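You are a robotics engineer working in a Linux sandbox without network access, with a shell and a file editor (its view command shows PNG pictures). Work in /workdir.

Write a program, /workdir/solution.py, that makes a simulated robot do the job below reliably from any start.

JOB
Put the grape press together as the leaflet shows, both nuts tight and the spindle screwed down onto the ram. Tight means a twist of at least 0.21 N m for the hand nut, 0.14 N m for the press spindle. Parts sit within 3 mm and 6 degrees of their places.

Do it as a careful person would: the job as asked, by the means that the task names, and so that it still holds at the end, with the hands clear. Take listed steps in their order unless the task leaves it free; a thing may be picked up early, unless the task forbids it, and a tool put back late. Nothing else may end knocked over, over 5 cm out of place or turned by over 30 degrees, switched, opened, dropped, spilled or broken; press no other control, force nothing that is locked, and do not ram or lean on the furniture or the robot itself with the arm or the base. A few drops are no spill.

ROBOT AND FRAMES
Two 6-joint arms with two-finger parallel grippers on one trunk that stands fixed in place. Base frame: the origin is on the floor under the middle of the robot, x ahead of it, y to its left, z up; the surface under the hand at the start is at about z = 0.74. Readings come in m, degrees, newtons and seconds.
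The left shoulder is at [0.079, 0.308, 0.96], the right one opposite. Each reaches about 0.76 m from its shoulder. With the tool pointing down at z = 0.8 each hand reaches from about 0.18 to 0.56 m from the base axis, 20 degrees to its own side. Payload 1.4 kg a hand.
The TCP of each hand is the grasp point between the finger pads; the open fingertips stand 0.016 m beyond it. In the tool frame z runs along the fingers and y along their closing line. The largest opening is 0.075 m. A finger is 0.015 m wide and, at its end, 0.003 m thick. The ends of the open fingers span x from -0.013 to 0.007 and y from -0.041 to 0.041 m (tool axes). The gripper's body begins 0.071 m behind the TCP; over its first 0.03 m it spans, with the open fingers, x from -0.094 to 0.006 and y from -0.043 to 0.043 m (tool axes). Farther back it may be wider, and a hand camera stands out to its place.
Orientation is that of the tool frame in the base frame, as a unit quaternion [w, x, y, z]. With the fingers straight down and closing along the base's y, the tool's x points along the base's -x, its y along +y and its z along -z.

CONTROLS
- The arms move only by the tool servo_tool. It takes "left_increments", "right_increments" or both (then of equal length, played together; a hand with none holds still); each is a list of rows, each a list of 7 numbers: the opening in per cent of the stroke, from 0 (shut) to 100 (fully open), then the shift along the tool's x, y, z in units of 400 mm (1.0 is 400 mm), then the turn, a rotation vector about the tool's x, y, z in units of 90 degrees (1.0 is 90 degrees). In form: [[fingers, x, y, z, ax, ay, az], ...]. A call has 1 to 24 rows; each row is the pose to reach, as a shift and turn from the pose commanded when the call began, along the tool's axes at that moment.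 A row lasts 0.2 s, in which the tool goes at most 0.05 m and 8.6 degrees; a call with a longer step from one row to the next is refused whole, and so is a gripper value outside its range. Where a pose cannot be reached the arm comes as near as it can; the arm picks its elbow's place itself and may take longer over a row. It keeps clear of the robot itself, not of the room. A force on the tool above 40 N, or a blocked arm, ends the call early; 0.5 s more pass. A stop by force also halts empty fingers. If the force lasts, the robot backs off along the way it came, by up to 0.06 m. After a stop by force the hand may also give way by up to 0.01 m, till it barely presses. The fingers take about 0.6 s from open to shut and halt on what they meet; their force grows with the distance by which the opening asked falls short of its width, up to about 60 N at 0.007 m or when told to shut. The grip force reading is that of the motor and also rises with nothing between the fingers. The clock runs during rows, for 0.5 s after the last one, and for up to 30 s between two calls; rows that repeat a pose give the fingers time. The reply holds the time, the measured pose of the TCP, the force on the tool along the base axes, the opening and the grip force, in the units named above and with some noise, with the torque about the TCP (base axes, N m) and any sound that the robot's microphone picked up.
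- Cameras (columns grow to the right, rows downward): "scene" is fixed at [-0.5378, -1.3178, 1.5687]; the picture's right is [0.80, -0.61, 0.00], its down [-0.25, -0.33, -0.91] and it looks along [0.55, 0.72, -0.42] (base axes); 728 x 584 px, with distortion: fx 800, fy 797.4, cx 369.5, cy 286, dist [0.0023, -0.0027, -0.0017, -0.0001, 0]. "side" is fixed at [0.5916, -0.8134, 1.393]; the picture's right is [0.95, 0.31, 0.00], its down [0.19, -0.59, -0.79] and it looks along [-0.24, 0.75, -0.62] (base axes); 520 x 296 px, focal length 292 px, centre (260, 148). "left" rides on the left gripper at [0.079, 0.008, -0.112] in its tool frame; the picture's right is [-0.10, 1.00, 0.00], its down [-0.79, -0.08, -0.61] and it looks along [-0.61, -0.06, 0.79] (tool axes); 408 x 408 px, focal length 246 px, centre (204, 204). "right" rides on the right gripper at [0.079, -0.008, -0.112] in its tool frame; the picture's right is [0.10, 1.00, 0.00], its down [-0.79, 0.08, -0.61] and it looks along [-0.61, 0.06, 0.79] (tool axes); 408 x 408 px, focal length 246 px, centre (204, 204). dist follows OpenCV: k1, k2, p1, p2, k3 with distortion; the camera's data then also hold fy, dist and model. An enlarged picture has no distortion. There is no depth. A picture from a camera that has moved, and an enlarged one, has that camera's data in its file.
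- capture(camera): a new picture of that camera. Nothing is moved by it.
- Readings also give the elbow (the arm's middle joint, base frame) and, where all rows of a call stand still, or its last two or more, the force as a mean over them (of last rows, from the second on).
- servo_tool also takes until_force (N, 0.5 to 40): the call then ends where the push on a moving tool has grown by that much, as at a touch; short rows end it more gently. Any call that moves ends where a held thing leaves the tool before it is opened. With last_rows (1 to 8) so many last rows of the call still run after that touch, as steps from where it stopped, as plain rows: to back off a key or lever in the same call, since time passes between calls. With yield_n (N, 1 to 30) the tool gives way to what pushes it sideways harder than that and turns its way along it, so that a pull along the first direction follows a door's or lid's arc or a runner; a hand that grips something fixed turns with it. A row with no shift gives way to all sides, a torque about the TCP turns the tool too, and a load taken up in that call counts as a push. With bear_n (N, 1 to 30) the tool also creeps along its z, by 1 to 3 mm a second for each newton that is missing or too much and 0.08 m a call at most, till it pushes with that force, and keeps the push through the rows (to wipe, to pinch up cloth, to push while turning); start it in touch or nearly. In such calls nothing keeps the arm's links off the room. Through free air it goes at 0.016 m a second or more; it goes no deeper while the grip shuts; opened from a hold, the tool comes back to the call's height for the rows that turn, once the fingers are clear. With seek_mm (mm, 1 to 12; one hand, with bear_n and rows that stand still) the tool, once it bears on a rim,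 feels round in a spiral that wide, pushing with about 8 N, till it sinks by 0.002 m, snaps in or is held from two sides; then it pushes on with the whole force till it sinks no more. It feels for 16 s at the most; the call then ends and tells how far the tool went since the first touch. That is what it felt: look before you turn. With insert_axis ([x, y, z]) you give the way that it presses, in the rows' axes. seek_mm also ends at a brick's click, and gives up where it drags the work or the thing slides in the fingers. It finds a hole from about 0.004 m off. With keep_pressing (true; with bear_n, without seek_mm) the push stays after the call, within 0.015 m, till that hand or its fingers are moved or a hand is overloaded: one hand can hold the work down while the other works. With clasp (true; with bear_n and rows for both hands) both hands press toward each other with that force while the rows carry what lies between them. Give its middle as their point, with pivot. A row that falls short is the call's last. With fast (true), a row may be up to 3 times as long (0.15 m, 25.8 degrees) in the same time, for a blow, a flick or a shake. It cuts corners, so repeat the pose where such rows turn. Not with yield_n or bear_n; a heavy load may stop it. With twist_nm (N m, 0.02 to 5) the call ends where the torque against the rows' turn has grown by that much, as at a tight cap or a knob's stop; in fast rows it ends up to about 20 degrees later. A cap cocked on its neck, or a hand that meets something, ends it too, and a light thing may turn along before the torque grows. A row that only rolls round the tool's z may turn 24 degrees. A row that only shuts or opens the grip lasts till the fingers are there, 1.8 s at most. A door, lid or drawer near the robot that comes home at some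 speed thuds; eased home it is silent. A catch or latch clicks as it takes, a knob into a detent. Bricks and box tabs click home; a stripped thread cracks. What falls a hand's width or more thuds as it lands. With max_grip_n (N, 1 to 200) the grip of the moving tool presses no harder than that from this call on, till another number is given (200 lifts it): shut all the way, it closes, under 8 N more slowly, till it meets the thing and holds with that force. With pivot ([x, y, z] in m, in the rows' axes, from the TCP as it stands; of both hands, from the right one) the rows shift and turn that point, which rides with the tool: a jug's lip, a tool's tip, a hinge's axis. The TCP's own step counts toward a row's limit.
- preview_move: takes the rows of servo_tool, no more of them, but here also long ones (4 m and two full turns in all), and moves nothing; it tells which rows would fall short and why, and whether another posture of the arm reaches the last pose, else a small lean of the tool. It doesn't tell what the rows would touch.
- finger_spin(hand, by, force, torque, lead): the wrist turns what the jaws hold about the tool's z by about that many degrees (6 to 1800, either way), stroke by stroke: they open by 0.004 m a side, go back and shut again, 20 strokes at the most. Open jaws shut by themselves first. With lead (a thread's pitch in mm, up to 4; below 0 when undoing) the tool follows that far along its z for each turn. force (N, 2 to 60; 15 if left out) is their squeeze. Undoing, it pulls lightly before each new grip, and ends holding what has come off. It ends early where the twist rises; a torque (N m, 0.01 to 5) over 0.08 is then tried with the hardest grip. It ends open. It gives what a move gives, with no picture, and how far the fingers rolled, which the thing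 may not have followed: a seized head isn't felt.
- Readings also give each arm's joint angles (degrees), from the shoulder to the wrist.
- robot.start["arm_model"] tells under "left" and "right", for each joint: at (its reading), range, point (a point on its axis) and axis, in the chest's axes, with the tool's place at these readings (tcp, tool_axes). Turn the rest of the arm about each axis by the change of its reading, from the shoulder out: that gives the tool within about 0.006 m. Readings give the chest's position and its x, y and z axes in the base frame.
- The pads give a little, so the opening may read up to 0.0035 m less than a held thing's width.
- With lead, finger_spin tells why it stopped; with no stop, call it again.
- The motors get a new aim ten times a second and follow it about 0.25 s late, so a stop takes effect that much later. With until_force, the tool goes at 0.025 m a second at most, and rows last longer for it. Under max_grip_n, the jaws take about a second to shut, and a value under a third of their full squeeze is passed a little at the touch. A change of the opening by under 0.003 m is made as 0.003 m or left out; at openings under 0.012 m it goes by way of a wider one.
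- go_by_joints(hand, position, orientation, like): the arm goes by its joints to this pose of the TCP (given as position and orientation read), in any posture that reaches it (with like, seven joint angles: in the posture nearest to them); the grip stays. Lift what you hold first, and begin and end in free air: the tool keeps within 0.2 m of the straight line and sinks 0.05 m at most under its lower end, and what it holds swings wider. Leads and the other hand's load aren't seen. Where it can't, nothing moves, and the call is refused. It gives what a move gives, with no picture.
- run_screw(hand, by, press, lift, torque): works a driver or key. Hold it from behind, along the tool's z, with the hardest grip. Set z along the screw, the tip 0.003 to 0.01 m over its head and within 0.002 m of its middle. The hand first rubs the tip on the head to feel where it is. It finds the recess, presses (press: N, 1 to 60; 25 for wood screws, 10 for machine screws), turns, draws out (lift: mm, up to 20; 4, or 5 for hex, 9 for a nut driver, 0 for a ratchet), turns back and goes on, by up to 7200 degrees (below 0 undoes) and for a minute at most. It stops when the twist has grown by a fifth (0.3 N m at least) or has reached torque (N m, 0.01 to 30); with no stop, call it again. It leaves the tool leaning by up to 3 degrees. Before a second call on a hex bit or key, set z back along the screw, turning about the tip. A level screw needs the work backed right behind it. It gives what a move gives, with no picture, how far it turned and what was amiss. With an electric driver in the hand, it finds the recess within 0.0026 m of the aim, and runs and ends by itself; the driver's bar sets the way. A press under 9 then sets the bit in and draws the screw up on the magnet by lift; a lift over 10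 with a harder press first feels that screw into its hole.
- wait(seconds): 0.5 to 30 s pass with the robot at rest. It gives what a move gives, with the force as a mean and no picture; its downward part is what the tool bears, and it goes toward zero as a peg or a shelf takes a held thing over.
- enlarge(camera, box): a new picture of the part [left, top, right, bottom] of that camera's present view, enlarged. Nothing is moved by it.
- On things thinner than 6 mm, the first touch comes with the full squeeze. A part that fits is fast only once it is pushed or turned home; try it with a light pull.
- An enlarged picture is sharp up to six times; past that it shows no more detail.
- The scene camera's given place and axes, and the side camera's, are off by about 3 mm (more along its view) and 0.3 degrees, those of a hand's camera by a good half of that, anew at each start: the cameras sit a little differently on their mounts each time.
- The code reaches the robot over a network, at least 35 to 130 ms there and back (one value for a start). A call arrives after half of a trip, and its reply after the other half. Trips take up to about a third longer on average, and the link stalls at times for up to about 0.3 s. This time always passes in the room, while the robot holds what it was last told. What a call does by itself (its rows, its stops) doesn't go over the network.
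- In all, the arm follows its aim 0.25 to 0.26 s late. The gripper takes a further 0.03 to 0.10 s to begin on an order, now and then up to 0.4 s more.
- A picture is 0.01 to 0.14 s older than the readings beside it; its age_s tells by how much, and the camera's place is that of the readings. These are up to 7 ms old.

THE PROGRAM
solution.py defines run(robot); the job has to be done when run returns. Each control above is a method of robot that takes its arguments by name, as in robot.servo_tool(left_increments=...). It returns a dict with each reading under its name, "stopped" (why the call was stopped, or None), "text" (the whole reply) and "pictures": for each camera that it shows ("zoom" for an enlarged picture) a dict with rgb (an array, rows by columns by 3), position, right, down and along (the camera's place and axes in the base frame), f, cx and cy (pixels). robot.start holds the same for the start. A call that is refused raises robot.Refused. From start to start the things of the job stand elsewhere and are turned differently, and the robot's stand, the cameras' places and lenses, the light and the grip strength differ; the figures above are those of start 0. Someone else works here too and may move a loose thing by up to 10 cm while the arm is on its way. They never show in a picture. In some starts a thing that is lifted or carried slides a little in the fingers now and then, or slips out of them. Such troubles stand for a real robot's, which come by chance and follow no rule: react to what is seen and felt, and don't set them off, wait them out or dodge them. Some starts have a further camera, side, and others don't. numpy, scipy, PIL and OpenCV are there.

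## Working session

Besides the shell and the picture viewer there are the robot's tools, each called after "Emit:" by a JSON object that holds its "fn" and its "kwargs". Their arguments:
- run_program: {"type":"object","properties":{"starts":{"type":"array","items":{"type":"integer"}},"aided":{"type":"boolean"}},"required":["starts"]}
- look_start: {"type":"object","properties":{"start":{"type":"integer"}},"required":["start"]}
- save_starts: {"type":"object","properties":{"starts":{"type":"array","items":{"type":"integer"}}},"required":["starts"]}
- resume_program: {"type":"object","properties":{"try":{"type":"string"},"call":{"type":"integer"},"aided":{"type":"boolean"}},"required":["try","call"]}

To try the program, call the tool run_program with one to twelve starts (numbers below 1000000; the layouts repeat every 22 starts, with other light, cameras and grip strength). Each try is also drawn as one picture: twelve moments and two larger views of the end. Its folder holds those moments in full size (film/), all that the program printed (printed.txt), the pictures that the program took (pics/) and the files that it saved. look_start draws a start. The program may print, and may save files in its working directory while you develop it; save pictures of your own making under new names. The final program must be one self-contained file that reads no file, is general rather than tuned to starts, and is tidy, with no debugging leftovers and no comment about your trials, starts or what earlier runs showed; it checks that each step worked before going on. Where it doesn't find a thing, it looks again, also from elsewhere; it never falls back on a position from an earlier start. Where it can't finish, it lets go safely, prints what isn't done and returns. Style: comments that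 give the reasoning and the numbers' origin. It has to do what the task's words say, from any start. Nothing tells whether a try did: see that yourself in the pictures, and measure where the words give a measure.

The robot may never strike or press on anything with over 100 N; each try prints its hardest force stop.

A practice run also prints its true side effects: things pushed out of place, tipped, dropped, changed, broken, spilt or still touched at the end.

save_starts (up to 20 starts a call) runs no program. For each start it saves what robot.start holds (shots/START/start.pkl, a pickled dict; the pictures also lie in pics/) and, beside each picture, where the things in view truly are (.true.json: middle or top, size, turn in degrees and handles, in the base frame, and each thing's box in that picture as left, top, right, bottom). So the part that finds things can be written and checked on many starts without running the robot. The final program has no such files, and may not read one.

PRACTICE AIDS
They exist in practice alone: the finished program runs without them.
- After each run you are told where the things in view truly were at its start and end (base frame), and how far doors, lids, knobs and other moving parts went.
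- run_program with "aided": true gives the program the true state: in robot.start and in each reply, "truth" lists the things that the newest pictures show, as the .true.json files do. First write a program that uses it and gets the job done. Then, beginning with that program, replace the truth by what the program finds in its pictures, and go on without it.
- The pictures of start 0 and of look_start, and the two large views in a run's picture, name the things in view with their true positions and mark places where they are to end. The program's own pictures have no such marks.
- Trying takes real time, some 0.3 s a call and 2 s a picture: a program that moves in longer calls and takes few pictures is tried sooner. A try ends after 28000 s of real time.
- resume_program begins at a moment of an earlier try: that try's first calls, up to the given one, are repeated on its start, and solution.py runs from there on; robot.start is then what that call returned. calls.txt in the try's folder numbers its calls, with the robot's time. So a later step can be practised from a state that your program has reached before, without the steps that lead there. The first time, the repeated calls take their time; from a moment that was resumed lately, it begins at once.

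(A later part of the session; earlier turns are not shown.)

```bash
cd /workdir && cat src/b_arm.py && sed -n 288,362p src/g_world.py
```

```text
# ---------------------------------------------------------------------------
# The arms. Link lengths and joint ranges are those of robot.start["arm_model"], put in one
# form for both sides: yaw, three pitches, wrist yaw and roll.
# ---------------------------------------------------------------------------
SHOULDER = np.array([0.06, 0.3, 0.0])       # the left yaw axis, from the chest
SHOULDER_OFFSET, UPPER_ARM, WRIST_LINK = 0.02, 0.264, 0.074
FOREARM = np.array([-0.06, 0.0, 0.245])
WRIST_TO_TCP = np.array([0.044, 0.0, 0.1663])
# The yaw is kept to the front, and the elbow (straight at 14 degrees) always a little bent.
LOWEST = np.array([-135, -86, 27, -86, -84, -116]) * DEG
HIGHEST = np.array([135, 116, 172, 86, 84, 116]) * DEG
SPARE_RANGE = 2 * DEG   # the joints go this much farther
# How far each joint's friction lets it stand from its command, as the readings show.
PLAY = np.array([0.2, 0.8, 0.5, 0.45, 0.45, 0.47]) * DEG
STIR = 0.04 * DEG                                   # less than this, a joint isn't asked to move
STIFFNESS = np.array([80, 80, 80, 10, 10, 10])      # N m per radian, from how far a push bends the arm
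FRICTION_FORCE = 20                                 # N; a reading above this is no longer the joints' friction
STROKE = 0.075
ROW_SHIFT, ROW_TURN, MOST_ROWS = 0.048, 8.4 * DEG, 24   # just within what servo_tool takes

# A finger's sections as the cameras show them, in mm in the tool frame: z, front x, back x, thickness.
FINGER = np.array([[16, 6, -5, 2.5], [0, 6.5, -14.5, 4.5], [-20, 8, -32.5, 9.5], [-52, 6, -60, 22]])


def spins(axis, angles):
    """A stack of poses, turned about base axis 0, 1 or 2."""
    i, j = (axis + 1) % 3, (axis + 2) % 3
    T = np.tile(np.eye(4), np.shape(angles) + (1, 1))
    T[..., i, i] = T[..., j, j] = np.cos(angles)
    T[..., j, i] = np.sin(angles)
    T[..., i, j] = -T[..., j, i]
    return T


def finger_balls():
    """Balls (x, y, z, radius) that fill the finger on the +y side of a shut gripper."""
    balls = []
    for z in (14.5, 10.5, 6, 0, -7, -15, -24, -35, -47):
        front, back, thick = (np.interp(-z, -FINGER[:, 0], FINGER[:, k]) for k in (1, 2, 3))
        count = math.ceil((front - back - thick) / max(4.0, 0.7 * thick)) + 1
        balls += [(x, thick / 2, z, thick / 2) for x in np.linspace(front - thick / 2, back + thick / 2, count)]
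    return np.array(balls + [(-68, 10, -52, 10), (-84, 10, -52, 10)]) * MM


def body_balls(sign):
    """Balls for the gripper's body, its roll motor, and the camera on its stalk."""
    balls = [(x, y, -76, 17) for x in (-8, -32, -56, -80) for y in (-40, -14, 14, 40)]
    balls += [(-44, 0, z, 35) for z in (-105, -135)]
    balls += [(x, 4 * sign, -123, 7) for x in range(0, 71, 14)] + [(86, 8 * sign, -121, 14)]
    return np.array(balls) * MM


FINGER_BALLS = finger_balls()
FINGERS = 2 * len(FINGER_BALLS)
LINK_BALLS = {1: np.array([(0, 0, z, 45) for z in (120, 180)] + [(0, 0, 264, 55)]) * MM,
              2: np.array([(-55, 0, 20, 52)] + [(-60, 0, z, 34) for z in (75, 115, 155, 195)] + [(-60, 0, 245, 45)]) * MM,
              3: np.array([(0, 0, 74, 40), (-45, 0, 70, 36)]) * MM}
# The shoulder's housing and the upper arm, as preview_move guards them: x, lowest z, highest z and radius of a rod.
OWN_LINKS = np.array([(15, -110, 14, 56), (8, -18, 264, 41)]) * MM


class Chain:
    """The geometry of one arm. Every method takes single values or stacks of them."""

    def __init__(self, side, chest):
        self.sign = 1 if side == "left" else -1
        self.base = np.asarray(chest, float) + SHOULDER * [1, self.sign, 1]
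        self.body = body_balls(self.sign)

    def frames(self, q):
        """The frame of each joint, then that of the tool."""
        q = np.asarray(q)
        offsets = self.base, X * SHOULDER_OFFSET, Z * UPPER_ARM, FOREARM, Z * WRIST_LINK, 0 * Z
        frames, T = [], np.eye(4)
        for k, (axis, offset) in enumerate(zip((2, 1, 1, 1, 0, 2), offsets)):
            T = T @ shift(*offset) @ spins(axis, q[..., k])
            frames.append(T)
        return frames + [T @ shift(*WRIST_TO_TCP)]

    def tool(self, q):
        return self.frames(q)[-1]

    def jacobian(self, q):
        """How the TCP shifts and the tool turns (base axes) with each joint."""
        frames = self.frames(q)
        axes = [T[:3, axis] for T, axis in zip(frames, (2, 1, 1, 1, 0, 2))]
        return np.array([np.r_[np.cross(a, frames[-1][:3, 3] - T[:3, 3]), a] for a, T in zip(axes, frames)]).T

    def joints(self, T):
        """The elbow-up joints for a tool pose. Out of reach, the elbow comes out straight."""
        R = T[..., :3, :3]
        wrist = T[..., :3, 3] - R @ WRIST_TO_TCP - self.base
        yaw = np.arctan2(wrist[..., 1], wrist[..., 0])
        L = spins(2, -yaw)[..., :3, :3] @ R
        pitch = np.arctan2(L[..., 0, 2], L[..., 2, 2]) % math.tau
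        sideways = -np.arcsin(np.clip(L[..., 1, 2], -1, 1))
        roll = np.arctan2(L[..., 1, 0], L[..., 1, 1])
        out = np.hypot(wrist[..., 0], wrist[..., 1]) - SHOULDER_OFFSET - WRIST_LINK * np.sin(pitch)
        up = wrist[..., 2] - WRIST_LINK * np.cos(pitch)
        a, b = UPPER_ARM, norm(FOREARM)
        bend = np.arccos(np.clip((out ** 2 + up ** 2 - a * a - b * b) / (2 * a * b), -1, 1))
        shoulder = np.arctan2(out, up) - np.arctan2(b * np.sin(bend), a + b * np.cos(bend))
        elbow = bend + math.atan2(-FOREARM[0], FOREARM[2])
        return np.stack([yaw, shoulder, elbow, pitch - shoulder - elbow, sideways, roll], axis=-1)

    def balls(self, q, opening):
        """Centres and radii of balls that fill the arm: first the fingers, then the body, then the links."""
        frames = self.frames(q)
        finger = FINGER_BALLS + [0, opening / 2, 0, 0]
        groups = [(frames[-1], np.vstack([finger, finger * [1, -1, 1, 1], self.body]))]
        groups += [(frames[k], balls) for k, balls in LINK_BALLS.items()]
        centres = [balls[:, :3] @ np.swapaxes(T[..., :3, :3], -1, -2) + T[..., None, :3, 3] for T, balls in groups]
        return np.concatenate(centres, axis=-2), np.concatenate([balls[:, 3] for _, balls in groups])

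    def folded(self, q):
        """How far the gripper's body and camera are from the arm's own shoulder and upper arm."""
        frames, rooms = self.frames(q), []
        for frame, (x, low, high, radius) in zip(frames, OWN_LINKS):
            T = np.linalg.inv(frame) @ frames[-1]
            points = self.body[:, :3] @ np.swapaxes(T[..., :3, :3], -1, -2) + T[..., None, :3, 3] - X * x
            points[..., 2] -= np.clip(points[..., 2], low, high)
            rooms.append((lengths(points) - self.body[:, 3] - radius).min(axis=-1))
        return np.minimum(*rooms)


def slack(q):
    """How far the joint nearest to an end of its range is from it; below zero, the pose is out of reach."""
    return np.minimum(q - LOWEST, HIGHEST - q).min(axis=-1)


def row_lengths(poses):
    """The steps from pose to pose, as shares of the longest row."""
    steps = np.array([gap(A, B) for A, B in zip(poses, poses[1:])])
    return np.maximum(lengths(steps[:, :3]) / ROW_SHIFT, lengths(steps[:, 3:]) / ROW_TURN)


def read_pose(reply, side):
    w, *v = unit(reply[side + "_orientation"])
    return shift(*reply[side + "_position"]) @ turn(unit(v) * 2 * math.atan2(norm(v), w))


class Trouble(Exception):
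    """A step didn't work out. The job takes stock and tries it again."""


class Arm(Chain):
    """Drives one arm to joint values as they are read, making up for the joints' friction and sag.

    A joint stays put while its command lies within a band round it, and trails at that band's end when
    it moves. The band's middle and half width (play) are learnt as the arm works.
    """

    def __init__(self, robot, side):
        super().__init__(side, robot.start["chest position"])
        self.robot, self.side = robot, side
        self.note(robot.start)
        self.command = self.read.copy()
        self.width = STROKE                  # the opening asked for
        self.weight, self.lever = 0.0, 0 * Z
        self.forget()

    def forget(self):
        self.band = np.c_[np.zeros(6), PLAY]
        self.band_doubt = np.tile(np.diag([0.3 * DEG, 0.2 * DEG]) ** 2, (6, 1, 1))

    def note(self, reply):
        self.read = read_pose(reply, self.side)
        self.q = self.joints(self.read)
        self.angles = list(reply[self.side + "_joint angles"])
        self.opening = reply[self.side + "_opening"]
        self.force = norm(reply[self.side + "_ft_force"])
        self.torque = np.array(reply[self.side + "_ft_torque"])

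    def arrived(self, reply, command, expected=()):
        """Takes in the reply to a move. True if it was stopped for an `expected` reason; other stops are Trouble."""
        self.note(reply)
        # A row that falls short, as of the robot's own body, is the call's last.
        stopped = reply["stopped"] or ("out of reach" in reply["text"] and "out of reach")
        self.command = self.read.copy() if stopped else command     # as the robot has it
        if stopped and not any(reason in stopped for reason in expected):
            raise Trouble(f"the {self.side} arm was stopped: {stopped}")
        return bool(stopped)

    def send(self, poses, widths=None, **options):
        """Commands the poses, a row each. With twist_nm: True if a knob stood fast, so that the twist grew or the pads slipped."""
        plan = list(zip(poses, widths or [self.width] * len(poses)))
        for first in range(0, len(plan), MOST_ROWS):
            part = plan[first:first + MOST_ROWS]
            steps = [(inv(self.command) @ T, width) for T, width in part]
            rows = [[100 * width / STROKE, *(D[:3, 3] / 0.4), *(turn_of(D) / (90 * DEG))] for D, width in steps]
            reply = self.robot.servo_tool(**{self.side + "_increments": np.array(rows).tolist()}, **options)
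            command, self.width = part[-1]
            if self.arrived(reply, command, ("torque grew", "left the tool") if "twist_nm" in options else ()):
                return True
        return False

    def rows_through(self, commands):
        """Poses through the joint commands, as few as the length of a row allows."""
        poses, q = [self.command], self.joints(self.command)
        for goal in commands:
            for count in itertools.count(1):
                more = list(self.tool(np.linspace(q, goal, count + 1)[1:]))
                if row_lengths(poses[-1:] + more).max() <= 1:
                    break
            poses, q = poses + more, goal
        return poses[1:]

    def carry(self, mass, point=(0, 0, 0)):
        """Tells the arm what it bears from now on, and where in the tool frame."""
        self.weight, self.lever = 9.81 * mass, np.array(point)
        self.band_doubt[1:4, 0, 0] += (0.2 * DEG) ** 2

    def sag(self, q):
        """How far the command has to lie from each joint for it to be in the middle of its band."""
        lift = np.r_[Z, np.cross(self.tool(q)[:3, :3] @ self.lever, Z)] * self.weight
        return self.band[:, 0] + lift @ self.jacobian(q) / STIFFNESS

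    def lead(self, path):
        """Commands for a joint path, each at the end of the band toward which its joint moves."""
        play = self.band[:, 1]
        ahead = np.clip(self.joints(self.command) - self.q - self.sag(self.q), -play, play)
        commands, last = [], self.q
        for q in path:
            moving = np.abs(q - last) > STIR
            ahead = np.where(moving, play * np.sign(q - last), ahead)
            if not commands:
                commands.append(last + self.sag(last) + ahead)      # takes up the play, so all joints start together
            last = np.where(moving, q, last)
            commands.append(last + self.sag(last) + ahead)
        return np.clip(commands, LOWEST - SPARE_RANGE, HIGHEST + SPARE_RANGE)

    def follow(self, path, **options):
        """Moves along a joint path."""
        far = min(1.0, norm(path[-1] - self.q) / (60 * DEG))
        self.band_doubt += far * np.diag([0.2 * DEG, 0.08 * DEG]) ** 2
        poses = self.rows_through(self.lead(path))
        return self.send(poses + poses[-1:], **options)

    def jump(self, command):
        """A short step by joints: it is truer than rows are, and doesn't build on the last command."""
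        T = self.tool(command)
        half = turn_of(T) / 2
        quaternion = [math.cos(norm(half)), *(unit(half) * math.sin(norm(half))).tolist()]
        try:
            reply = self.robot.go_by_joints(hand=self.side, position=T[:3, 3].tolist(), orientation=quaternion,
                                            like=self.angles)
        except self.robot.Refused:
            self.send(self.rows_through([command]))
        else:
            self.arrived(reply, T)

    def step(self, q):
        """One jump toward joint values. How far each joint gets tells where its band ends."""
        before, command = self.q, self.lead([q])[-1]
        self.jump(command)
        way = np.sign(q - before) * (np.abs(q - before) > STIR)
        # A joint that didn't stir has its band's end a little farther still.
        stuck = (self.q - before) * way < 0.75 * STIR
        surprise = command - self.q - self.sag(self.q) - way * (self.band[:, 1] - 2 * STIR * stuck)
        for k in np.flatnonzero(way):
            h, P = np.array([1, way[k]]), self.band_doubt[k] + np.diag([0.05 * DEG, 0.01 * DEG]) ** 2
            gain = P @ h / (h @ P @ h + (0.13 * DEG) ** 2)
            self.band[k] += gain * surprise[k]
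            self.band_doubt[k] = P - np.outer(gain, h @ P)
        self.band[:, 1] = np.clip(self.band[:, 1], 0.3 * PLAY, 3 * PLAY)

    def settle(self, q, within, tip=(0, 0, 0)):
        """Corrects in free air until `tip` (tool frame) is read that near its place, sideways.

        Height counts half as much, and a turn by a lever of 0.04 m.
        """
        goal, sizes = self.tool(q) @ shift(*tip), []
        for _ in range(6):
            error = gap(self.read @ shift(*tip), goal)
            sizes.append(max(norm(error[:2]), abs(error[2]) / 2, 0.04 * norm(error[3:])))
            # A joint that breaks loose may overshoot once; an arm that is held up stays far off.
            stuck = len(sizes) > 2 and min(sizes[-3:]) > max(4 * MM, within, 0.7 * sizes[-3])
            if stuck or self.force > FRICTION_FORCE:
                self.forget()
                raise Trouble(f"something holds the {self.side} arm up")
            if sizes[-1] < within:
                break
            self.step(q)

    def relax(self):
        """Puts the command in the middle of the friction band, so that the arm pushes on nothing."""
        self.jump(self.q + self.sag(self.q))

    def fingers(self, width, **options):
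        self.send([self.command], [min(width, STROKE)], **options)
        doubt = self.belief.doubt_between(thing, camera) + extra
        start, reach = (guess, None) if near is None else (near, 1.5 * MM)
        hidden = self.cover(camera, shape, start, thing)
        if thing.kind is DISH and view.focal / norm(start[:3, 3]) > 800:     # its holes are then 3 pixels wide
            return SieveFit(view, shape, guess, doubt, hidden, start)
        unrolled = np.diag([1, 1, 1, 1, 1, 0.01 if thing.kind.round else 1])
        lobed = thing.kind.round and thing.kind.period and doubt[5, 5] > (5 * DEG) ** 2
        rolls = np.arange(-2, 2) * thing.kind.period / 4 * DEG if lobed else [0]
        fits = [Fit(view, shape, guess, doubt, hidden, pose @ turn(Z * roll), reach)
                for pose, roll in itertools.product(variants(view, shape, start, unrolled @ doubt @ unrolled), rolls)]
        return max(fits, key=lambda fit: fit.merit)

    def take(self, fit, frame, camera):
        """Takes a Fit into the filter, unless it is too poor for what it claims. True if it was taken."""
        # Shapes and edges are true only to tenths of a mm, and less in depth.
        middle = shift(*fit.shape.middle)
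        sight = (inv(middle) @ inv(fit.pose))[:3, 3]
        floor = spread(0.15, 0.15 + 0.02 / fit.shape.radius)
        floor[:3, :3] += np.outer(sight, sight) * (0.002 + 0.12 * MM / fit.shape.radius) ** 2
        soften = np.linalg.inv(np.eye(6) + fit.weight @ along_own(UPRIGHT, floor, middle))
        weight = soften @ fit.weight
        step = step_to(inv(camera.pose) @ frame.pose, fit.pose)
        surprise = step @ np.linalg.solve(np.eye(6) + weight @ self.belief.doubt_between(frame, camera), weight) @ step
        if surprise > 25 and isinstance(frame, Thing):
            # Five times the doubt: either the fit is wrong, or the thing has moved and the arm mustn't be blamed for it.
            if norm(sight) > 0.3 and not (fit.sure and fit.share > 0.6):
                return False
            step = adjoint(inv(middle)) @ step
            self.belief.loosen(frame, frame.play(norm(step[:3]) / MM, norm(step[3:]) / DEG))
        self.belief.fuse(frame, camera, fit.pose, weight, soften @ fit.pull)
        return True

    def track(self, view, camera, thing):
        """Measures a thing in a picture. True if it was seen, False if it is plainly gone, else None."""
        points = apply(inv(camera.pose) @ thing.pose, thing.shape.skin)
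        if not (view.inside(view.project(points)) & (points[:, 2] > 0.02)).any():
            return None
        fit = self.fit(view, camera, thing, spread(0.7, 0.5))
        if thing.kind is DISH and not isinstance(fit, SieveFit):
            return None
        plain = fit.share > 0.6 or (thing.held and fit.share > 0.25)
        near = norm(points.mean(axis=0)) < 0.38
        if (plain and not fit.sure) or (near and fit.share > 0.25 and fit.support < 0.63):
            wider = self.fit(view, camera, thing, thing.play(6, 7) + spread(0.7, 0.5))
            fit = wider if wider.merit > fit.merit + 0.1 and wider.support > 0.85 else fit
        if thing.kind in (TUBE, BAR) and near and not thing.socket and fit.support > 0.63 and fit.ends < 0.7:
            # When a long part is off along itself, its sides go on fitting; only its ends and holes tell.
            along = Z if thing.kind is TUBE else X
            slid = max((self.fit(view, camera, thing, spread(1 + 11 * along, 0.5), fit.pose @ shift(*along * mm * MM))
                        for mm in range(-24, 25, 4)), key=lambda other: other.ends + other.support)
            fit = slid if slid.ends > max(0.6, fit.ends + 0.2) and slid.support > fit.support + 0.03 else fit
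        # A few scraps of outline are easily matched with the wrong edges.
        if fit.pixels > 50 and fit.support > 0.63 + 0.17 * ramp(fit.share, 0.45, 0.25) and fit.colour > (0.3 if fit.support > 0.9 else 0.55):
            return self.take(fit, thing, camera) or None
        return False if plain and near and fit.merit < 0.85 and fit.support < 0.63 else None

    def see_fingers(self, view, camera):
        """Finds how the camera truly sits on its hand, from the fingers in its picture."""
        hand, shape = camera.parent, fingers_shape(camera.parent.arm.opening)
        guess = inv(camera.local)
        solids = [(thing.shape, inv(thing.pose) @ camera.pose) for thing in self.known()]
        fit = Fit(view, shape, guess, self.belief.doubt_between(hand, camera) + spread(0.3, 0.1),
                  lambda points: np.any([s.hides(apply(T, points), T[:3, 3]) for s, T in solids] + [points[:, 2] < 0], axis=0))
        if fit.support > 0.7 and fit.share > 0.7:
            self.take(fit, hand, camera)

    def look(self, hand, things=(), closely=None):
        """Measures all that the hand's camera shows, then `things` again, enlarged to the points `closely`.

        Returns those of them that were seen. Loose things that are plainly gone are forgotten.
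        """
        camera = self.cameras[hand]
        view = self.picture(camera)
        if not any(thing.held for thing in self.things):
            self.see_fingers(view, camera)
```

```bash
cd /workdir && cat src/e_kinds.py && cat exp/ed.py exp/brief.sh resume.sh build.sh && ls runs 2>/dev/null | tail -15; ls
```

```text
# ---------------------------------------------------------------------------
# The kinds of things: how they lie on the table, and where the fingers can take them
# ---------------------------------------------------------------------------
TABLE = 0.74
UPRIGHT = np.eye(4)
TOTTERS, TOPPLES = 9, 30    # the wobbles of a pose that may fall over, and of one that is sure to
LEANS = range(-50, 71, 10)
LEVEL = [side * lean for side in (-1, 1) for lean in range(50, 141, 15)]     # for a round part that lies on its side


def tipped(axis, degrees, height):
    """A way to lie: tipped about an axis, with the origin that many mm over the table."""
    return shift(0, 0, height * MM) @ turn(axis * degrees * DEG)


class Grip:
    """A pose of the tool in a part's frame, with the part's width there. The fingertips go `bite` mm past the spot."""

    def __init__(self, pose, width, cost=0.0, square=None, bite=0):
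        self.pose, self.width, self.cost, self.square, self.bite = pose, width, cost, square or self, bite

    @cached_property
    def makeshifts(self):
        """The same grip a little askew or shallower, for tight spots. Shutting the fingers squares the part up."""
        grips = []
        # At the end of the arm's reach, a degree of lean decides.
        angles = [(tip, 0, 0) for tip in range(-5, 5)] + list(itertools.product((0, 5), (0, -12, 12, -22, 22), (0, -15, 15, -30, 30)))
        for (tip, cant, twist), back in itertools.product(angles, (0, 2.5, 5)):
            askew = turn(Z * twist * DEG) @ turn(np.array([cant, -tip, 0]) * DEG, Z * 8 * MM)
            # Canted, one of the fingers falls short.
            bite = self.bite - back - abs(cant) * DEG * self.width / MM / 4
            grips.append(Grip(self.pose @ askew @ shift(0, 0, -back * MM), self.width + (abs(cant) + abs(twist) / 2) / 8 * MM,
                              self.cost + (abs(cant) + abs(twist)) / 8 + back / 4 + 4 * ramp(bite, 3.5, -1), self, bite))
        return grips


def grips(point, yaw, leans, depth, width, cost=0.0):
    """Grips with the pads on either side of `point` (mm), which lies `depth` beyond the TCP.

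    The tool leans about its closing line, which gains reach. Leaning backward costs more: it puts the
    fingers between the camera and the part's lower end.
    """
    return [Grip(placed(*np.array(point) * MM, yaw * DEG) @ turn(Y * (180 - lean) * DEG) @ shift(0, 0, -depth * MM),
                 width * MM, cost + min(abs(lean), 90) * (0.01 if lean > 0 else 0.04), bite=FINGER[0, 0] - depth) for lean in leans]


class Kind:
    """`period` is the turn about its z (degrees) after which it looks the same; 0 for a smooth round thing.

    `rests` are the ways it usually lies, `falls` those after a fall. It may be set down in the first few of
    them, at the costs given in `wobbles`. Set down in one of the `slants`, it falls over the right way up.
    `mass` (kg) is reckoned from how far it makes the arm sag.
    """

    def __init__(self, name, shape, count, period, mass=0.0, rests=(UPRIGHT,), falls=(), grips=(), wobbles=(0,), slants=()):
        self.name, self.shape, self.count, self.period, self.mass = name, shape, count, period, mass
        self.rests, self.falls, self.grips = list(rests), list(falls), grips
        self.layings = [*zip(self.rests + self.falls, wobbles), *((slant, TOPPLES) for slant in slants)]
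        self.round = period < 90
        self.turns = spins(2, np.arange(0, 360, 15 if self.round else period) * DEG)    # all as good as each other
        self.stuff = int(np.bincount(shape.stuff, TELLING[shape.stuff]).argmax())

    def lying(self, step, rests):
        """Its poses on the table, `step` degrees apart, each with its middle over the origin."""
        poses = []
        for rest in rests:
            standing = abs(rest[2, 2]) > 0.99
            yaws = np.arange(0, max(self.period, 1) if standing else 360, step)
            rolls = (0, self.period / 2) if self.round and self.period and not standing else (0,)
            for yaw, roll in itertools.product(yaws, rolls):
                pose = turn(Z * yaw * DEG) @ rest @ turn(Z * roll * DEG)
                poses.append(shift(*-apply(pose, self.shape.middle)[:2], TABLE) @ pose)
        return poses

    @cached_property
    def tumbles(self):
        """Its poses at any slant, some 22 degrees apart, each with its middle at the origin."""
        poses = []
        for tilt in np.linspace(0, math.pi, 9):
            for yaw in np.linspace(0, math.tau, max(1, round(16 * math.sin(tilt))), endpoint=False):
                rolls = [0] if self.round else np.arange(0, self.period, 22.5) * DEG
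                poses += [turn(Z * yaw) @ turn(Y * tilt) @ turn(Z * roll) @ shift(*-self.shape.middle) for roll in rolls]
        return poses

    def stance(self, pose):
        """The pose with a round thing's roll taken out, so that its y lies level."""
        if not self.round:
            return pose
        axis, T = pose[:3, 2], pose.copy()
        T[:3, 1] = unit(np.cross(axis, X) if abs(axis[2]) > 0.9 else np.cross(Z, axis))
        T[:3, 0] = np.cross(T[:3, 1], axis)
        return T


# The grips keep the fingertips 3 mm or more over what the part stands on, at any lean.
PAN = Kind("pan", pan_shape(), 1, 360,
           grips=[g for x in (-ROD_X, ROD_X) for yaw in range(0, 360, 20) for g in grips((x, 0, 65), yaw, (50, 60), 0, 10)])
LEAFLET = Kind("leaflet", leaflet_shape(), 1, 360, rests=[tipped(X, 60, 5)])
HOLDER = Kind("parts holder", holder_shape(), 1, 360)
TUBE_STAND = Kind("spacer holder", tube_stand_shape(), 1, 180)
LADEN_STAND = tube_stand_shape(laden=True)      # white on a pale table, it is easier to spot by its tubes
DISH = Kind("strainer dish", dish_shape(), 1, 0, 0.06,
            grips=[g for y in (-53.5, 53.5) for g in grips((0, y, 13), 0, LEANS[4:], 10, 3)])
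SIEVE = sieve_shape()
HALF = Kind("basket half", half_shape(), 2, 360, 0.17, falls=[tipped(Y, 90, 66.3), tipped(Y, -90, -1.4)], wobbles=(0, 2, 2),
            # The more upright the tool, the farther back along the curved wall its pads come to bear.
            grips=[g for stave in range(-60, 61, 20) for side in (-1, 1) for lean in LEANS[4:11]
                   for g in grips(61 * radial(stave) + Z * 75, stave + side * min(96.5 - lean / 5, 96), [lean], 4, 8, abs(stave) / 60)]
            + [g for y in (-71, 71) for yaw in (0, 180) for g in grips((EYE_X, y, 72), yaw, LEANS[6:], 6, 29, 4)]
            # For a half that lies down: an end stave by its free edge, or a stave by the very end of it.
            + [g for end in (-1, 1) for side, leans in ((-end, (-60, -90, -120)), (end, (90, 120)))
               for g in grips(61.7 * radial(80 * end) + Z * 38, 80 * end - 90 * side, leans, 9, 8, 2)]
            + [g for stave in (-60, -40, 40, 60) for side in (-90, 90) for z, lean in ((81, 60), (4, -120))
               for g in grips(61.7 * radial(stave) + Z * z, stave + side, [lean], 6, 8, 2)])
STAPLE = Kind("staple", staple_shape(), 2, 180, 0.03, [UPRIGHT, tipped(X, 90, 6)],
              [tipped(X, 180, 37.9), tipped(Y, 90, 15.9)], wobbles=(TOTTERS, 0.5), slants=[tipped(X, 110, 20)],
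              grips=grips((0, 0, 31.5), 90, range(-30, 31, 10), 9.5, 32) + grips((0, 0, 34), 0, LEANS, 10, 12, 0.5)
              + [g for side in (-1, 1) for g in grips((0, -2.5 * side, 31.5), 90, side * np.arange(40, 131, 10), 11, 32)]
              + [g for side in (-1, 1) for g in grips((0, -2.5 * side, 28), 90, side * np.array([130, 140, 150]), 11, 32, 1)]
              + grips((0, 0, 37.7), 0, LEANS[5:], 10, 12, 1.5))
RAM = Kind("ram", ram_shape(), 1, 0, 0.12, falls=[tipped(Y, 111, 50.8)], wobbles=(0, 1),
           grips=grips((0, 0, 88), 0, LEANS, 4, 30) + grips((0, 0, 85), 0, LEVEL, 6, 30, 2))
TUBE = Kind("spacer tube", tube_shape(), 2, 0, 0.05, falls=[tipped(Y, 90, 9.5)], wobbles=(1, 2),
            grips=grips((0, 0, 100), 0, LEANS, 4, 19) + grips((0, 0, 80), 0, LEANS, 4, 19, 0.7)
            + grips((0, 0, 85), 0, LEVEL, 10, 19, 2))
BAR = Kind("crossbar", bar_shape(), 1, 180, 0.2, falls=[tipped(X, 90, 15)], slants=[tipped(X, 42, 10)],
           grips=[g for x in (0, -20, 20, -40, 40, -60, 60) for g in grips((x, 0, 15), 0, LEANS[1:10], 5, 30, abs(x) / 15)]
           + [Grip(tipped(X, -90, 0) @ g.pose, g.width, g.cost, bite=g.bite)        # for when it lies on its side
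              for x in (0, -30, 30) for g in grips((x, -11, 8), 0, LEANS[3:10], 9, 22, abs(x) / 15)])
NUT = Kind("nut", nut_shape(), 2, 45, 0.02, falls=[tipped(Y, 90, 16), tipped(X, 180, NUT_HEIGHT)], wobbles=(0, 3),
           grips=grips((0, 0, 11.5), 0, LEANS, 10, 31) + grips((0, 0, 9), 0, [*LEVEL, -170, -150, 150, 170], 11, 31, 2))
SPINDLE = Kind("spindle", spindle_shape(), 1, 60, 0.07, [tipped(Y, 73, 5), tipped(X, 180, SPINDLE_LENGTH), UPRIGHT],
               wobbles=(0, 3, TOTTERS), grips=grips((0, 0, 74.5), 0, range(-110, 131, 10), 6, 48)
               + [g for z in (25, 42) for side in (-1, 1) for g in grips((0, 0, z), 0, side * np.arange(50, 141, 10), 10, 11, 1)])
# Large things first: once they are known, their pieces can't be taken for small ones.
KINDS = PAN, LEAFLET, HALF, RAM, BAR, HOLDER, DISH, TUBE_STAND, TUBE, SPINDLE, NUT, STAPLE
def sub(f,a,b,n=1):
    f=f if '/' in f else __import__('glob').glob('/workdir/src/%s_*.py'%f)[0]
    s=open(f).read(); assert s.count(a)>=1,(f,a); open(f,'w').write(s.replace(a,b) if n==0 else s.replace(a,b,n))
def cut(f,a,b,new):
    f=f if '/' in f else __import__('glob').glob('/workdir/src/%s_*.py'%f)[0]
    s=open(f).read(); i=s.index(a); j=s.index(b,i) if b else len(s); open(f,'w').write(s[:i]+new+s[j:])
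#!/bin/bash
# brief.sh RUN from to [width]
awk -v a=${2:-0} -v b=${3:-99999} '{n=substr($1,2)+0} n>=a && n<=b' /workdir/runs/$1/say.txt | sed -E 's/ ok [0-9.]+\/([0-9.]+)\/[0-9.]+ d/ \1 d/g; s/ +/ /g' | cut -c1-${4:-190}
#!/bin/bash
# resume.sh RUNDIR CALL [extra.py]
cd /workdir
python3 - "$@" > /tmp/res.py <<'P'
import sys,base64,zlib
print("RESUME=[%d,%r]"%(int(sys.argv[2]),base64.b64encode(zlib.compress(open('runs/%s/job%04d.pkl'%(sys.argv[1],int(sys.argv[2])),'rb').read())).decode()))
P
./build.sh exp/dbg.py /tmp/res.py $3
#!/bin/bash
cd /workdir; cat src/*.py "$@" > solution.py; python3 -m pyflakes solution.py 2>/dev/null | head; python3 -c "import ast;ast.parse(open('/workdir/solution.py').read())"
040_start78
040_start79
040_start90
041_start100
041_start112
041_start80
041_start81
041_start82
041_start83
041_start84
041_start85
041_start88
041_start89
041_start94
041_start95
build.sh
exp
mine
mont.py
old
pics
resume.sh
runs
shots
solution.py
src
start0
```

```bash
cd /workdir && grep -n "GOAL\|TROUBLE\|Trouble" runs/041_start100/say.txt | grep -n -i "tube" | head; grep -c . runs/041_start100/say.txt; grep -i "GOAL" runs/041_start95/say.txt | cut -c1-150; cat exp/dbg.py | head -150
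```

```text
9:275:[494] GOAL spacer tube
10:305:[558] GOAL spacer tube
12:327:[595] GOAL spacer tube
14:332:[598] GOAL spacer tube
16:337:[603] GOAL spacer tube
18:344:[610] GOAL spacer tube
19:445:[724] TROUBLE no room for the hand at the spacer tube
20:447:[725] GOAL spacer tube
21:560:[874] TROUBLE no spacer tube can be brought to its place
22:562:[875] GOAL spacer tube
1163
[67] GOAL strainer dish
[118] GOAL basket half
[177] GOAL basket half
[230] GOAL staple
[283] GOAL staple
[388] GOAL ram
[514] GOAL spacer tube
[556] GOAL spacer tube
[595] GOAL crossbar
[681] GOAL nut
[869] GOAL nut
[875] GOAL nut
[902] GOAL nut
[918] GOAL nut
[1131] GOAL spindle


# ======== development hooks
import pickle,time,traceback,sys
np.set_printoptions(precision=1,suppress=True,linewidth=200)
_L=open('say.txt','w'); G={'pic':0,'call':0,'t':0,'truth':[]}
def say(*a): print('[%d]'%G['call'],*a,file=_L,flush=True)
def v6(s): return '(%s|%s)'%(' '.join('%.1f'%(x/MM) for x in s[:3]),' '.join('%.1f'%(x/DEG) for x in s[3:]))
NAMES={'press pan':PAN,'strainer dish':DISH,'basket half':HALF,'brass staple':STAPLE,'spacer tube':TUBE,'press ram':RAM,'crossbar':BAR,'hand nut':NUT,'press spindle':SPINDLE,'spacer holder':TUBE_STAND,'press parts holder':HOLDER,'press leaflet':LEAFLET}
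CEN={PAN:(0,-14,85),HALF:(32,0,42.5),LEAFLET:(0,159,-19.5)}
def centre(kind,pose): return apply(pose,np.array(CEN[kind])*MM if kind in CEN else kind.shape.middle)
class Spy:
    def __init__(s,r): s.r=r; s.start=r.start; s.log=[]; s.Refused=r.Refused
    def __getattr__(s,n):
        def f(**k):
            G['call']+=1
            if time.time()-G.setdefault('t0',time.time())>4800: raise KeyboardInterrupt('time cap')
            try: r=getattr(s.r,n)(**k)
            except s.Refused as e: say('REFUSED',n,e); raise
            G['last']=r; G['t']=r.get('time_s',G['t'])
            if r.get('pictures') and 'truth' in r: t=r['truth']; G['truth']=t['things'] if isinstance(t,dict) else t
            if r.get('pictures'):
                p=next(iter(r['pictures'].values())); G['npic']=G.get('npic',-1)+1; G.setdefault('pics',[]).append((G['npic'],{a:b for a,b in p.items() if a!='rgb'},k.get('box'),G['call']))
            if r.get('stopped'): say('STOP',r['stopped'])
            snd=[l for l in r.get('text','').splitlines() if 'sound' in l.lower() or 'heard' in l.lower()]
            if snd: say('SOUND',snd)
            s.log.append((n,k,{a:b for a,b in r.items() if a not in('pictures','truth')})); return r
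        return f
def wrapm(cls,name,before=None,after=None):
    f=getattr(cls,name)
    def g(s,*a,**k):
        if before: before(s,*a,**k)
        r=f(s,*a,**k)
        if after: after(s,r,*a,**k)
        return r
    setattr(cls,name,g)
def tr(thing):
    c=[t for t in G['truth'] if NAMES.get(t['name']) is thing.kind]
    return min(c,key=lambda t:norm(centre(thing.kind,thing.pose)-t['centre'])) if c else None
def flush_pic():
    if G.get('im') is not None and G.get('drawn'): cv2.imwrite('ov%04d.jpg'%G['imcall'],G['im'],[cv2.IMWRITE_JPEG_QUALITY,85])
    G['im']=None
def _pic(s,view,camera,points=None):
    flush_pic(); G['im']=cv2.resize(view.rgb.astype('u1')[...,::-1],None,fx=1.5,fy=1.5,interpolation=cv2.INTER_CUBIC); G['imcall']=G['call']; G['drawn']=0; G['zoom']=points is not None
wrapm(World,'picture',after=_pic)
def status(fit,im,k=1.5):
    v=fit.view; k=len(im)/v.size[1]; o=fit.shape.outline(inv(fit.pose)[:3,3]); p,l=o[:2]; ok=v.inside(v.project(apply(fit.pose,p)))
    if fit.hidden: ok&=~fit.hidden(l)
    if ok.sum()<2: return
    px,nr,_=trace(v,fit.pose,o.only(ok)); off,cl=v.edges_near(px,nr,2)
    for u,o,c in zip((px+.5)*k-.5,off,cl): cv2.circle(im,tuple((u*16).round().astype(int)),16,(0,255,0) if c>.25 and abs(o)<1.3 else (255,128,0) if c>.25 else (0,0,255),-1,cv2.LINE_AA,4)
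def _fit(s,fit,view,camera,thing,*a,**k): G['fit']=fit; G.setdefault('fits',[]).append(fit)
wrapm(World,'fit',after=_fit)
_track=World.track
def track(s,view,camera,thing):
    G['fit']=None; G['fits']=[]; b=inv(camera.pose)@thing.pose; r=_track(s,view,camera,thing); f=G['fit']
    if f is not None and f.pixels>0:
        status(f,G['im']); G['drawn']=1
        if thing in G.get('watch',()) or r is False:
            G.setdefault('notes',[]).append('%s%s %s %.2f/%.2f/%.2f d%.1f'%('z:' if G['zoom'] else '',thing.kind.name.split()[-1][:4],{True:'ok',False:'GONE',None:'no'}[r],f.share,f.support,f.colour,norm(apply(inv(camera.pose)@thing.pose,thing.shape.middle)-apply(b,thing.shape.middle))/MM))
    return r
World.track=track
_study=Worker.glance
def study(s,thing,place=None,*a,**k):
    G['watch']=[thing]+([place.owner] if place and place.owner else []); G['notes']=[]
    try: return _study(s,thing,place,*a,**k)
    finally:
        o=''; t=tr(thing)
        if place:
            o='miss'+v6(place.miss(thing)); tp=place.owner and tr(place.owner)
            if t and tp:
                R=turn(-Z*tp['yaw']*DEG)[:3,:3]; e=place.owner.pose[:3,:3].T@(centre(thing.kind,thing.pose)-centre(place.owner.kind,place.owner.pose))-R@np.subtract(t['centre'],tp['centre']); o+=' err%s t%s'%(e/MM,t['tilt'])
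        elif t: o='tilt%s'%t['tilt']
        say('  study',', '.join(G['notes']),o); G['watch']=[]; flush_pic()
Worker.glance=study
def lean(T): return math.acos(-T[2,2])/DEG
wrapm(Worker,'grasp',lambda s,t,g:say('PICK',s.arm.side,t.kind.name,'at',t.middle/MM,'cost %.1f'%g.cost,'t=%.0f'%G['t']))
wrapm(Job,'centre_basket',None,lambda s,r,a:say('DISH',r,*['%.1f'%(s.aside(g)/MM) for g in s.steps[0]+s.steps[1] if s.world.sitter(g)]))
wrapm(Worker,'pick',None,lambda s,r,t,g:say(' held',v6(step_to(g.square.pose,t.grip.pose)),'open %.1f'%(s.arm.opening/MM),'tilt %.0f'%lean(s.hand.pose)))
wrapm(Worker,'put',lambda s,t,p,*a,**k:say('PUT',s.arm.side,t.kind.name,p.owner and p.owner.kind.name,p.pose[:3,3]/MM,'t=%.0f'%G['t']))
wrapm(Worker,'settle',lambda s,*a:G.update(c0=G['call'],e0=gap(s.hand.pose,a[0])),lambda s,r,T,*a:say('   settle',v6(G['e0']),G['call']-G['c0'],v6(gap(s.hand.pose,T))))
wrapm(Worker,'creep',lambda s,*a:G.update(c0=G['call']),lambda s,r,T,w:say('   creep',w/MM,G['call']-G['c0'],'lag %.1f'%(r/MM),v6(gap(T,s.hand.pose))))
wrapm(Worker,'screw',lambda s,t,th,g,a:say('SCREW',s.arm.side,t.kind.name,'lean %.0f'%lean(g.pose),a[[0,-1]]/DEG,'t=%.0f'%G['t']))
wrapm(Worker,'lower',None,lambda s,r,T,*a:say('   lower',r,v6(gap(T,s.hand.pose))))
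wrapm(Worker,'travel',lambda s,q:G.update(c0=G['call']),lambda s,r,q:say('   travel',G['call']-G['c0'],v6(gap(s.arm.tool(q),s.hand.pose))))
def _conf(s,r,thing,camera,rivals):
    t=tr(thing); f=max(G['fits'],key=lambda f:f.merit); g=rivals[0][0]; P=camera.pose@f.pose; e=t and (centre(thing.kind,P)-t['centre'])/MM
    if G.get('im') is not None: status(f,G['im']); G['drawn']=1
    say('  confirm',thing.kind.name,r,'%.2f/%.2f/%.2f'%(g.share,g.support,g.colour),'z %.2f/%.2f e%.2f'%(f.support,f.colour,f.ends),np.round(centre(thing.kind,P)/MM),'tilt %.0f'%(math.acos(min(1,P[2,2]))/DEG),e,'WRONG' if t and thing.kind is not LEAFLET and r!=(norm(e)<25) else '')
wrapm(World,'confirm',lambda *a:G.update(fits=[]),_conf)
wrapm(Job,'survey',None,lambda s,r,*a:say('SURVEY missing',[t.kind.name for t in s.world.things if not t.known]))
_ti=Trouble.__init__
def _tinit(s,*a):
    _ti(s,*a)
    if 'no hand gets' not in a[0]: say('TROUBLE',*a); print('T%d'%G['call'],*a)
Trouble.__init__=_tinit
import io,base64,zlib
def _consts():
    c={'SIEVE':SIEVE}
    for i,k in enumerate(KINDS):
        c['k%d'%i]=k; c['s%d'%i]=k.shape
        for j,g in enumerate(k.grips): c['g%d_%d'%(i,j)]=g
    return c
def snapshot(job,name):
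    ids={id(v):k for k,v in _consts().items()}; ids[id(job.world.robot)]='robot'
    for k,v in list(globals().items()):
        if isinstance(v,type) and v.__module__==Job.__module__: ids[id(v)]='C:'+k
    class P(pickle.Pickler):
        def persistent_id(s,o): return ids.get(id(o))
    for c in job.world.cameras.values(): c.whole.rgb=c.whole.tones=c.whole.blind=None
    P(open(name,'wb')).dump(job)
Job.pushes=0; Job.attempts=collections.Counter(); Job.searches=collections.Counter(); Thing.strayed=False; Thing.perched=False; World.strays=[]; Grip.bite=5
def restore(data,robot):
    c=dict(_consts(),robot=robot)
    class U(pickle.Unpickler):
        def persistent_load(s,k): return globals()[k[2:]] if k.startswith('C:') else c[k]
    return U(io.BytesIO(data)).load()
def _snap(s,goal):
    G['job']=s
    if G.get('skip'): return
    say('GOAL',goal.kind.name); snapshot(s,'job%04d.pkl'%G['call'])
wrapm(Job,'complete',_snap)
wrapm(Worker,'tug',lambda s,p,g,w:say('TUG',s.arm.side,p.pose[:3,3]/MM,yaw_of(p.pose)/DEG,w),lambda s,r,p,g,w:say(' TUGGED',p.pose[:3,3]/MM,yaw_of(p.pose)/DEG))
wrapm(World,'lose',lambda s,t:say('LOSE',t.kind.name,t.middle/MM))
wrapm(Job,'move_aside',lambda s,t,w:say('PICK ASIDE',t.kind.name,'for',w.kind.name))
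EV=[]
def _code(place):
    job=G['job']
    if place is None: return None
    if place.owner is None: return ('table',KINDS.index(place.kind),place.local)
    for i,r in enumerate(job.world.racks):
        if r is place: return ('rack',i)
    for i,st in enumerate(job.steps):
        for j,g in enumerate(st):
            if g is place: return ('goal',i,j)
            if getattr(g,'start',None) is place: return ('start',i,j)
def _th(t): return (KINDS.index(t.kind),t.middle,t.held)
def event(cls,name,enc):
    f=getattr(cls,name)
    def g(s,*a,**k):
        if G.get('inev'): return f(s,*a,**k)
        w=G['job'].world; G['inev']=1; G['pics']=[]; e=dict(name=name,call=G['call'],arms=[(h.arm.q.copy(),h.arm.read.copy(),h.arm.opening) for h in w.hands],**enc(s,*a,**k))
        try: return f(s,*a,**k)
        finally: G['inev']=0; e['pics']=G['pics']; e['truth']=G['truth']; EV.append(e)
    setattr(cls,name,g)
event(World,'look',lambda s,h,*a:dict(side=h.arm.side))
event(World,'search',lambda s,h,*a:dict(side=h.arm.side))
event(Worker,'study',lambda s,t,p=None:dict(side=s.arm.side,thing=_th(t),place=_code(p)))
event(Worker,'glance',lambda s,t,p=None,m=0:dict(side=s.arm.side,thing=_th(t),place=_code(p)))
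event(World,'bed',lambda s,t,p:dict(thing=_th(t),place=_code(p)))
```

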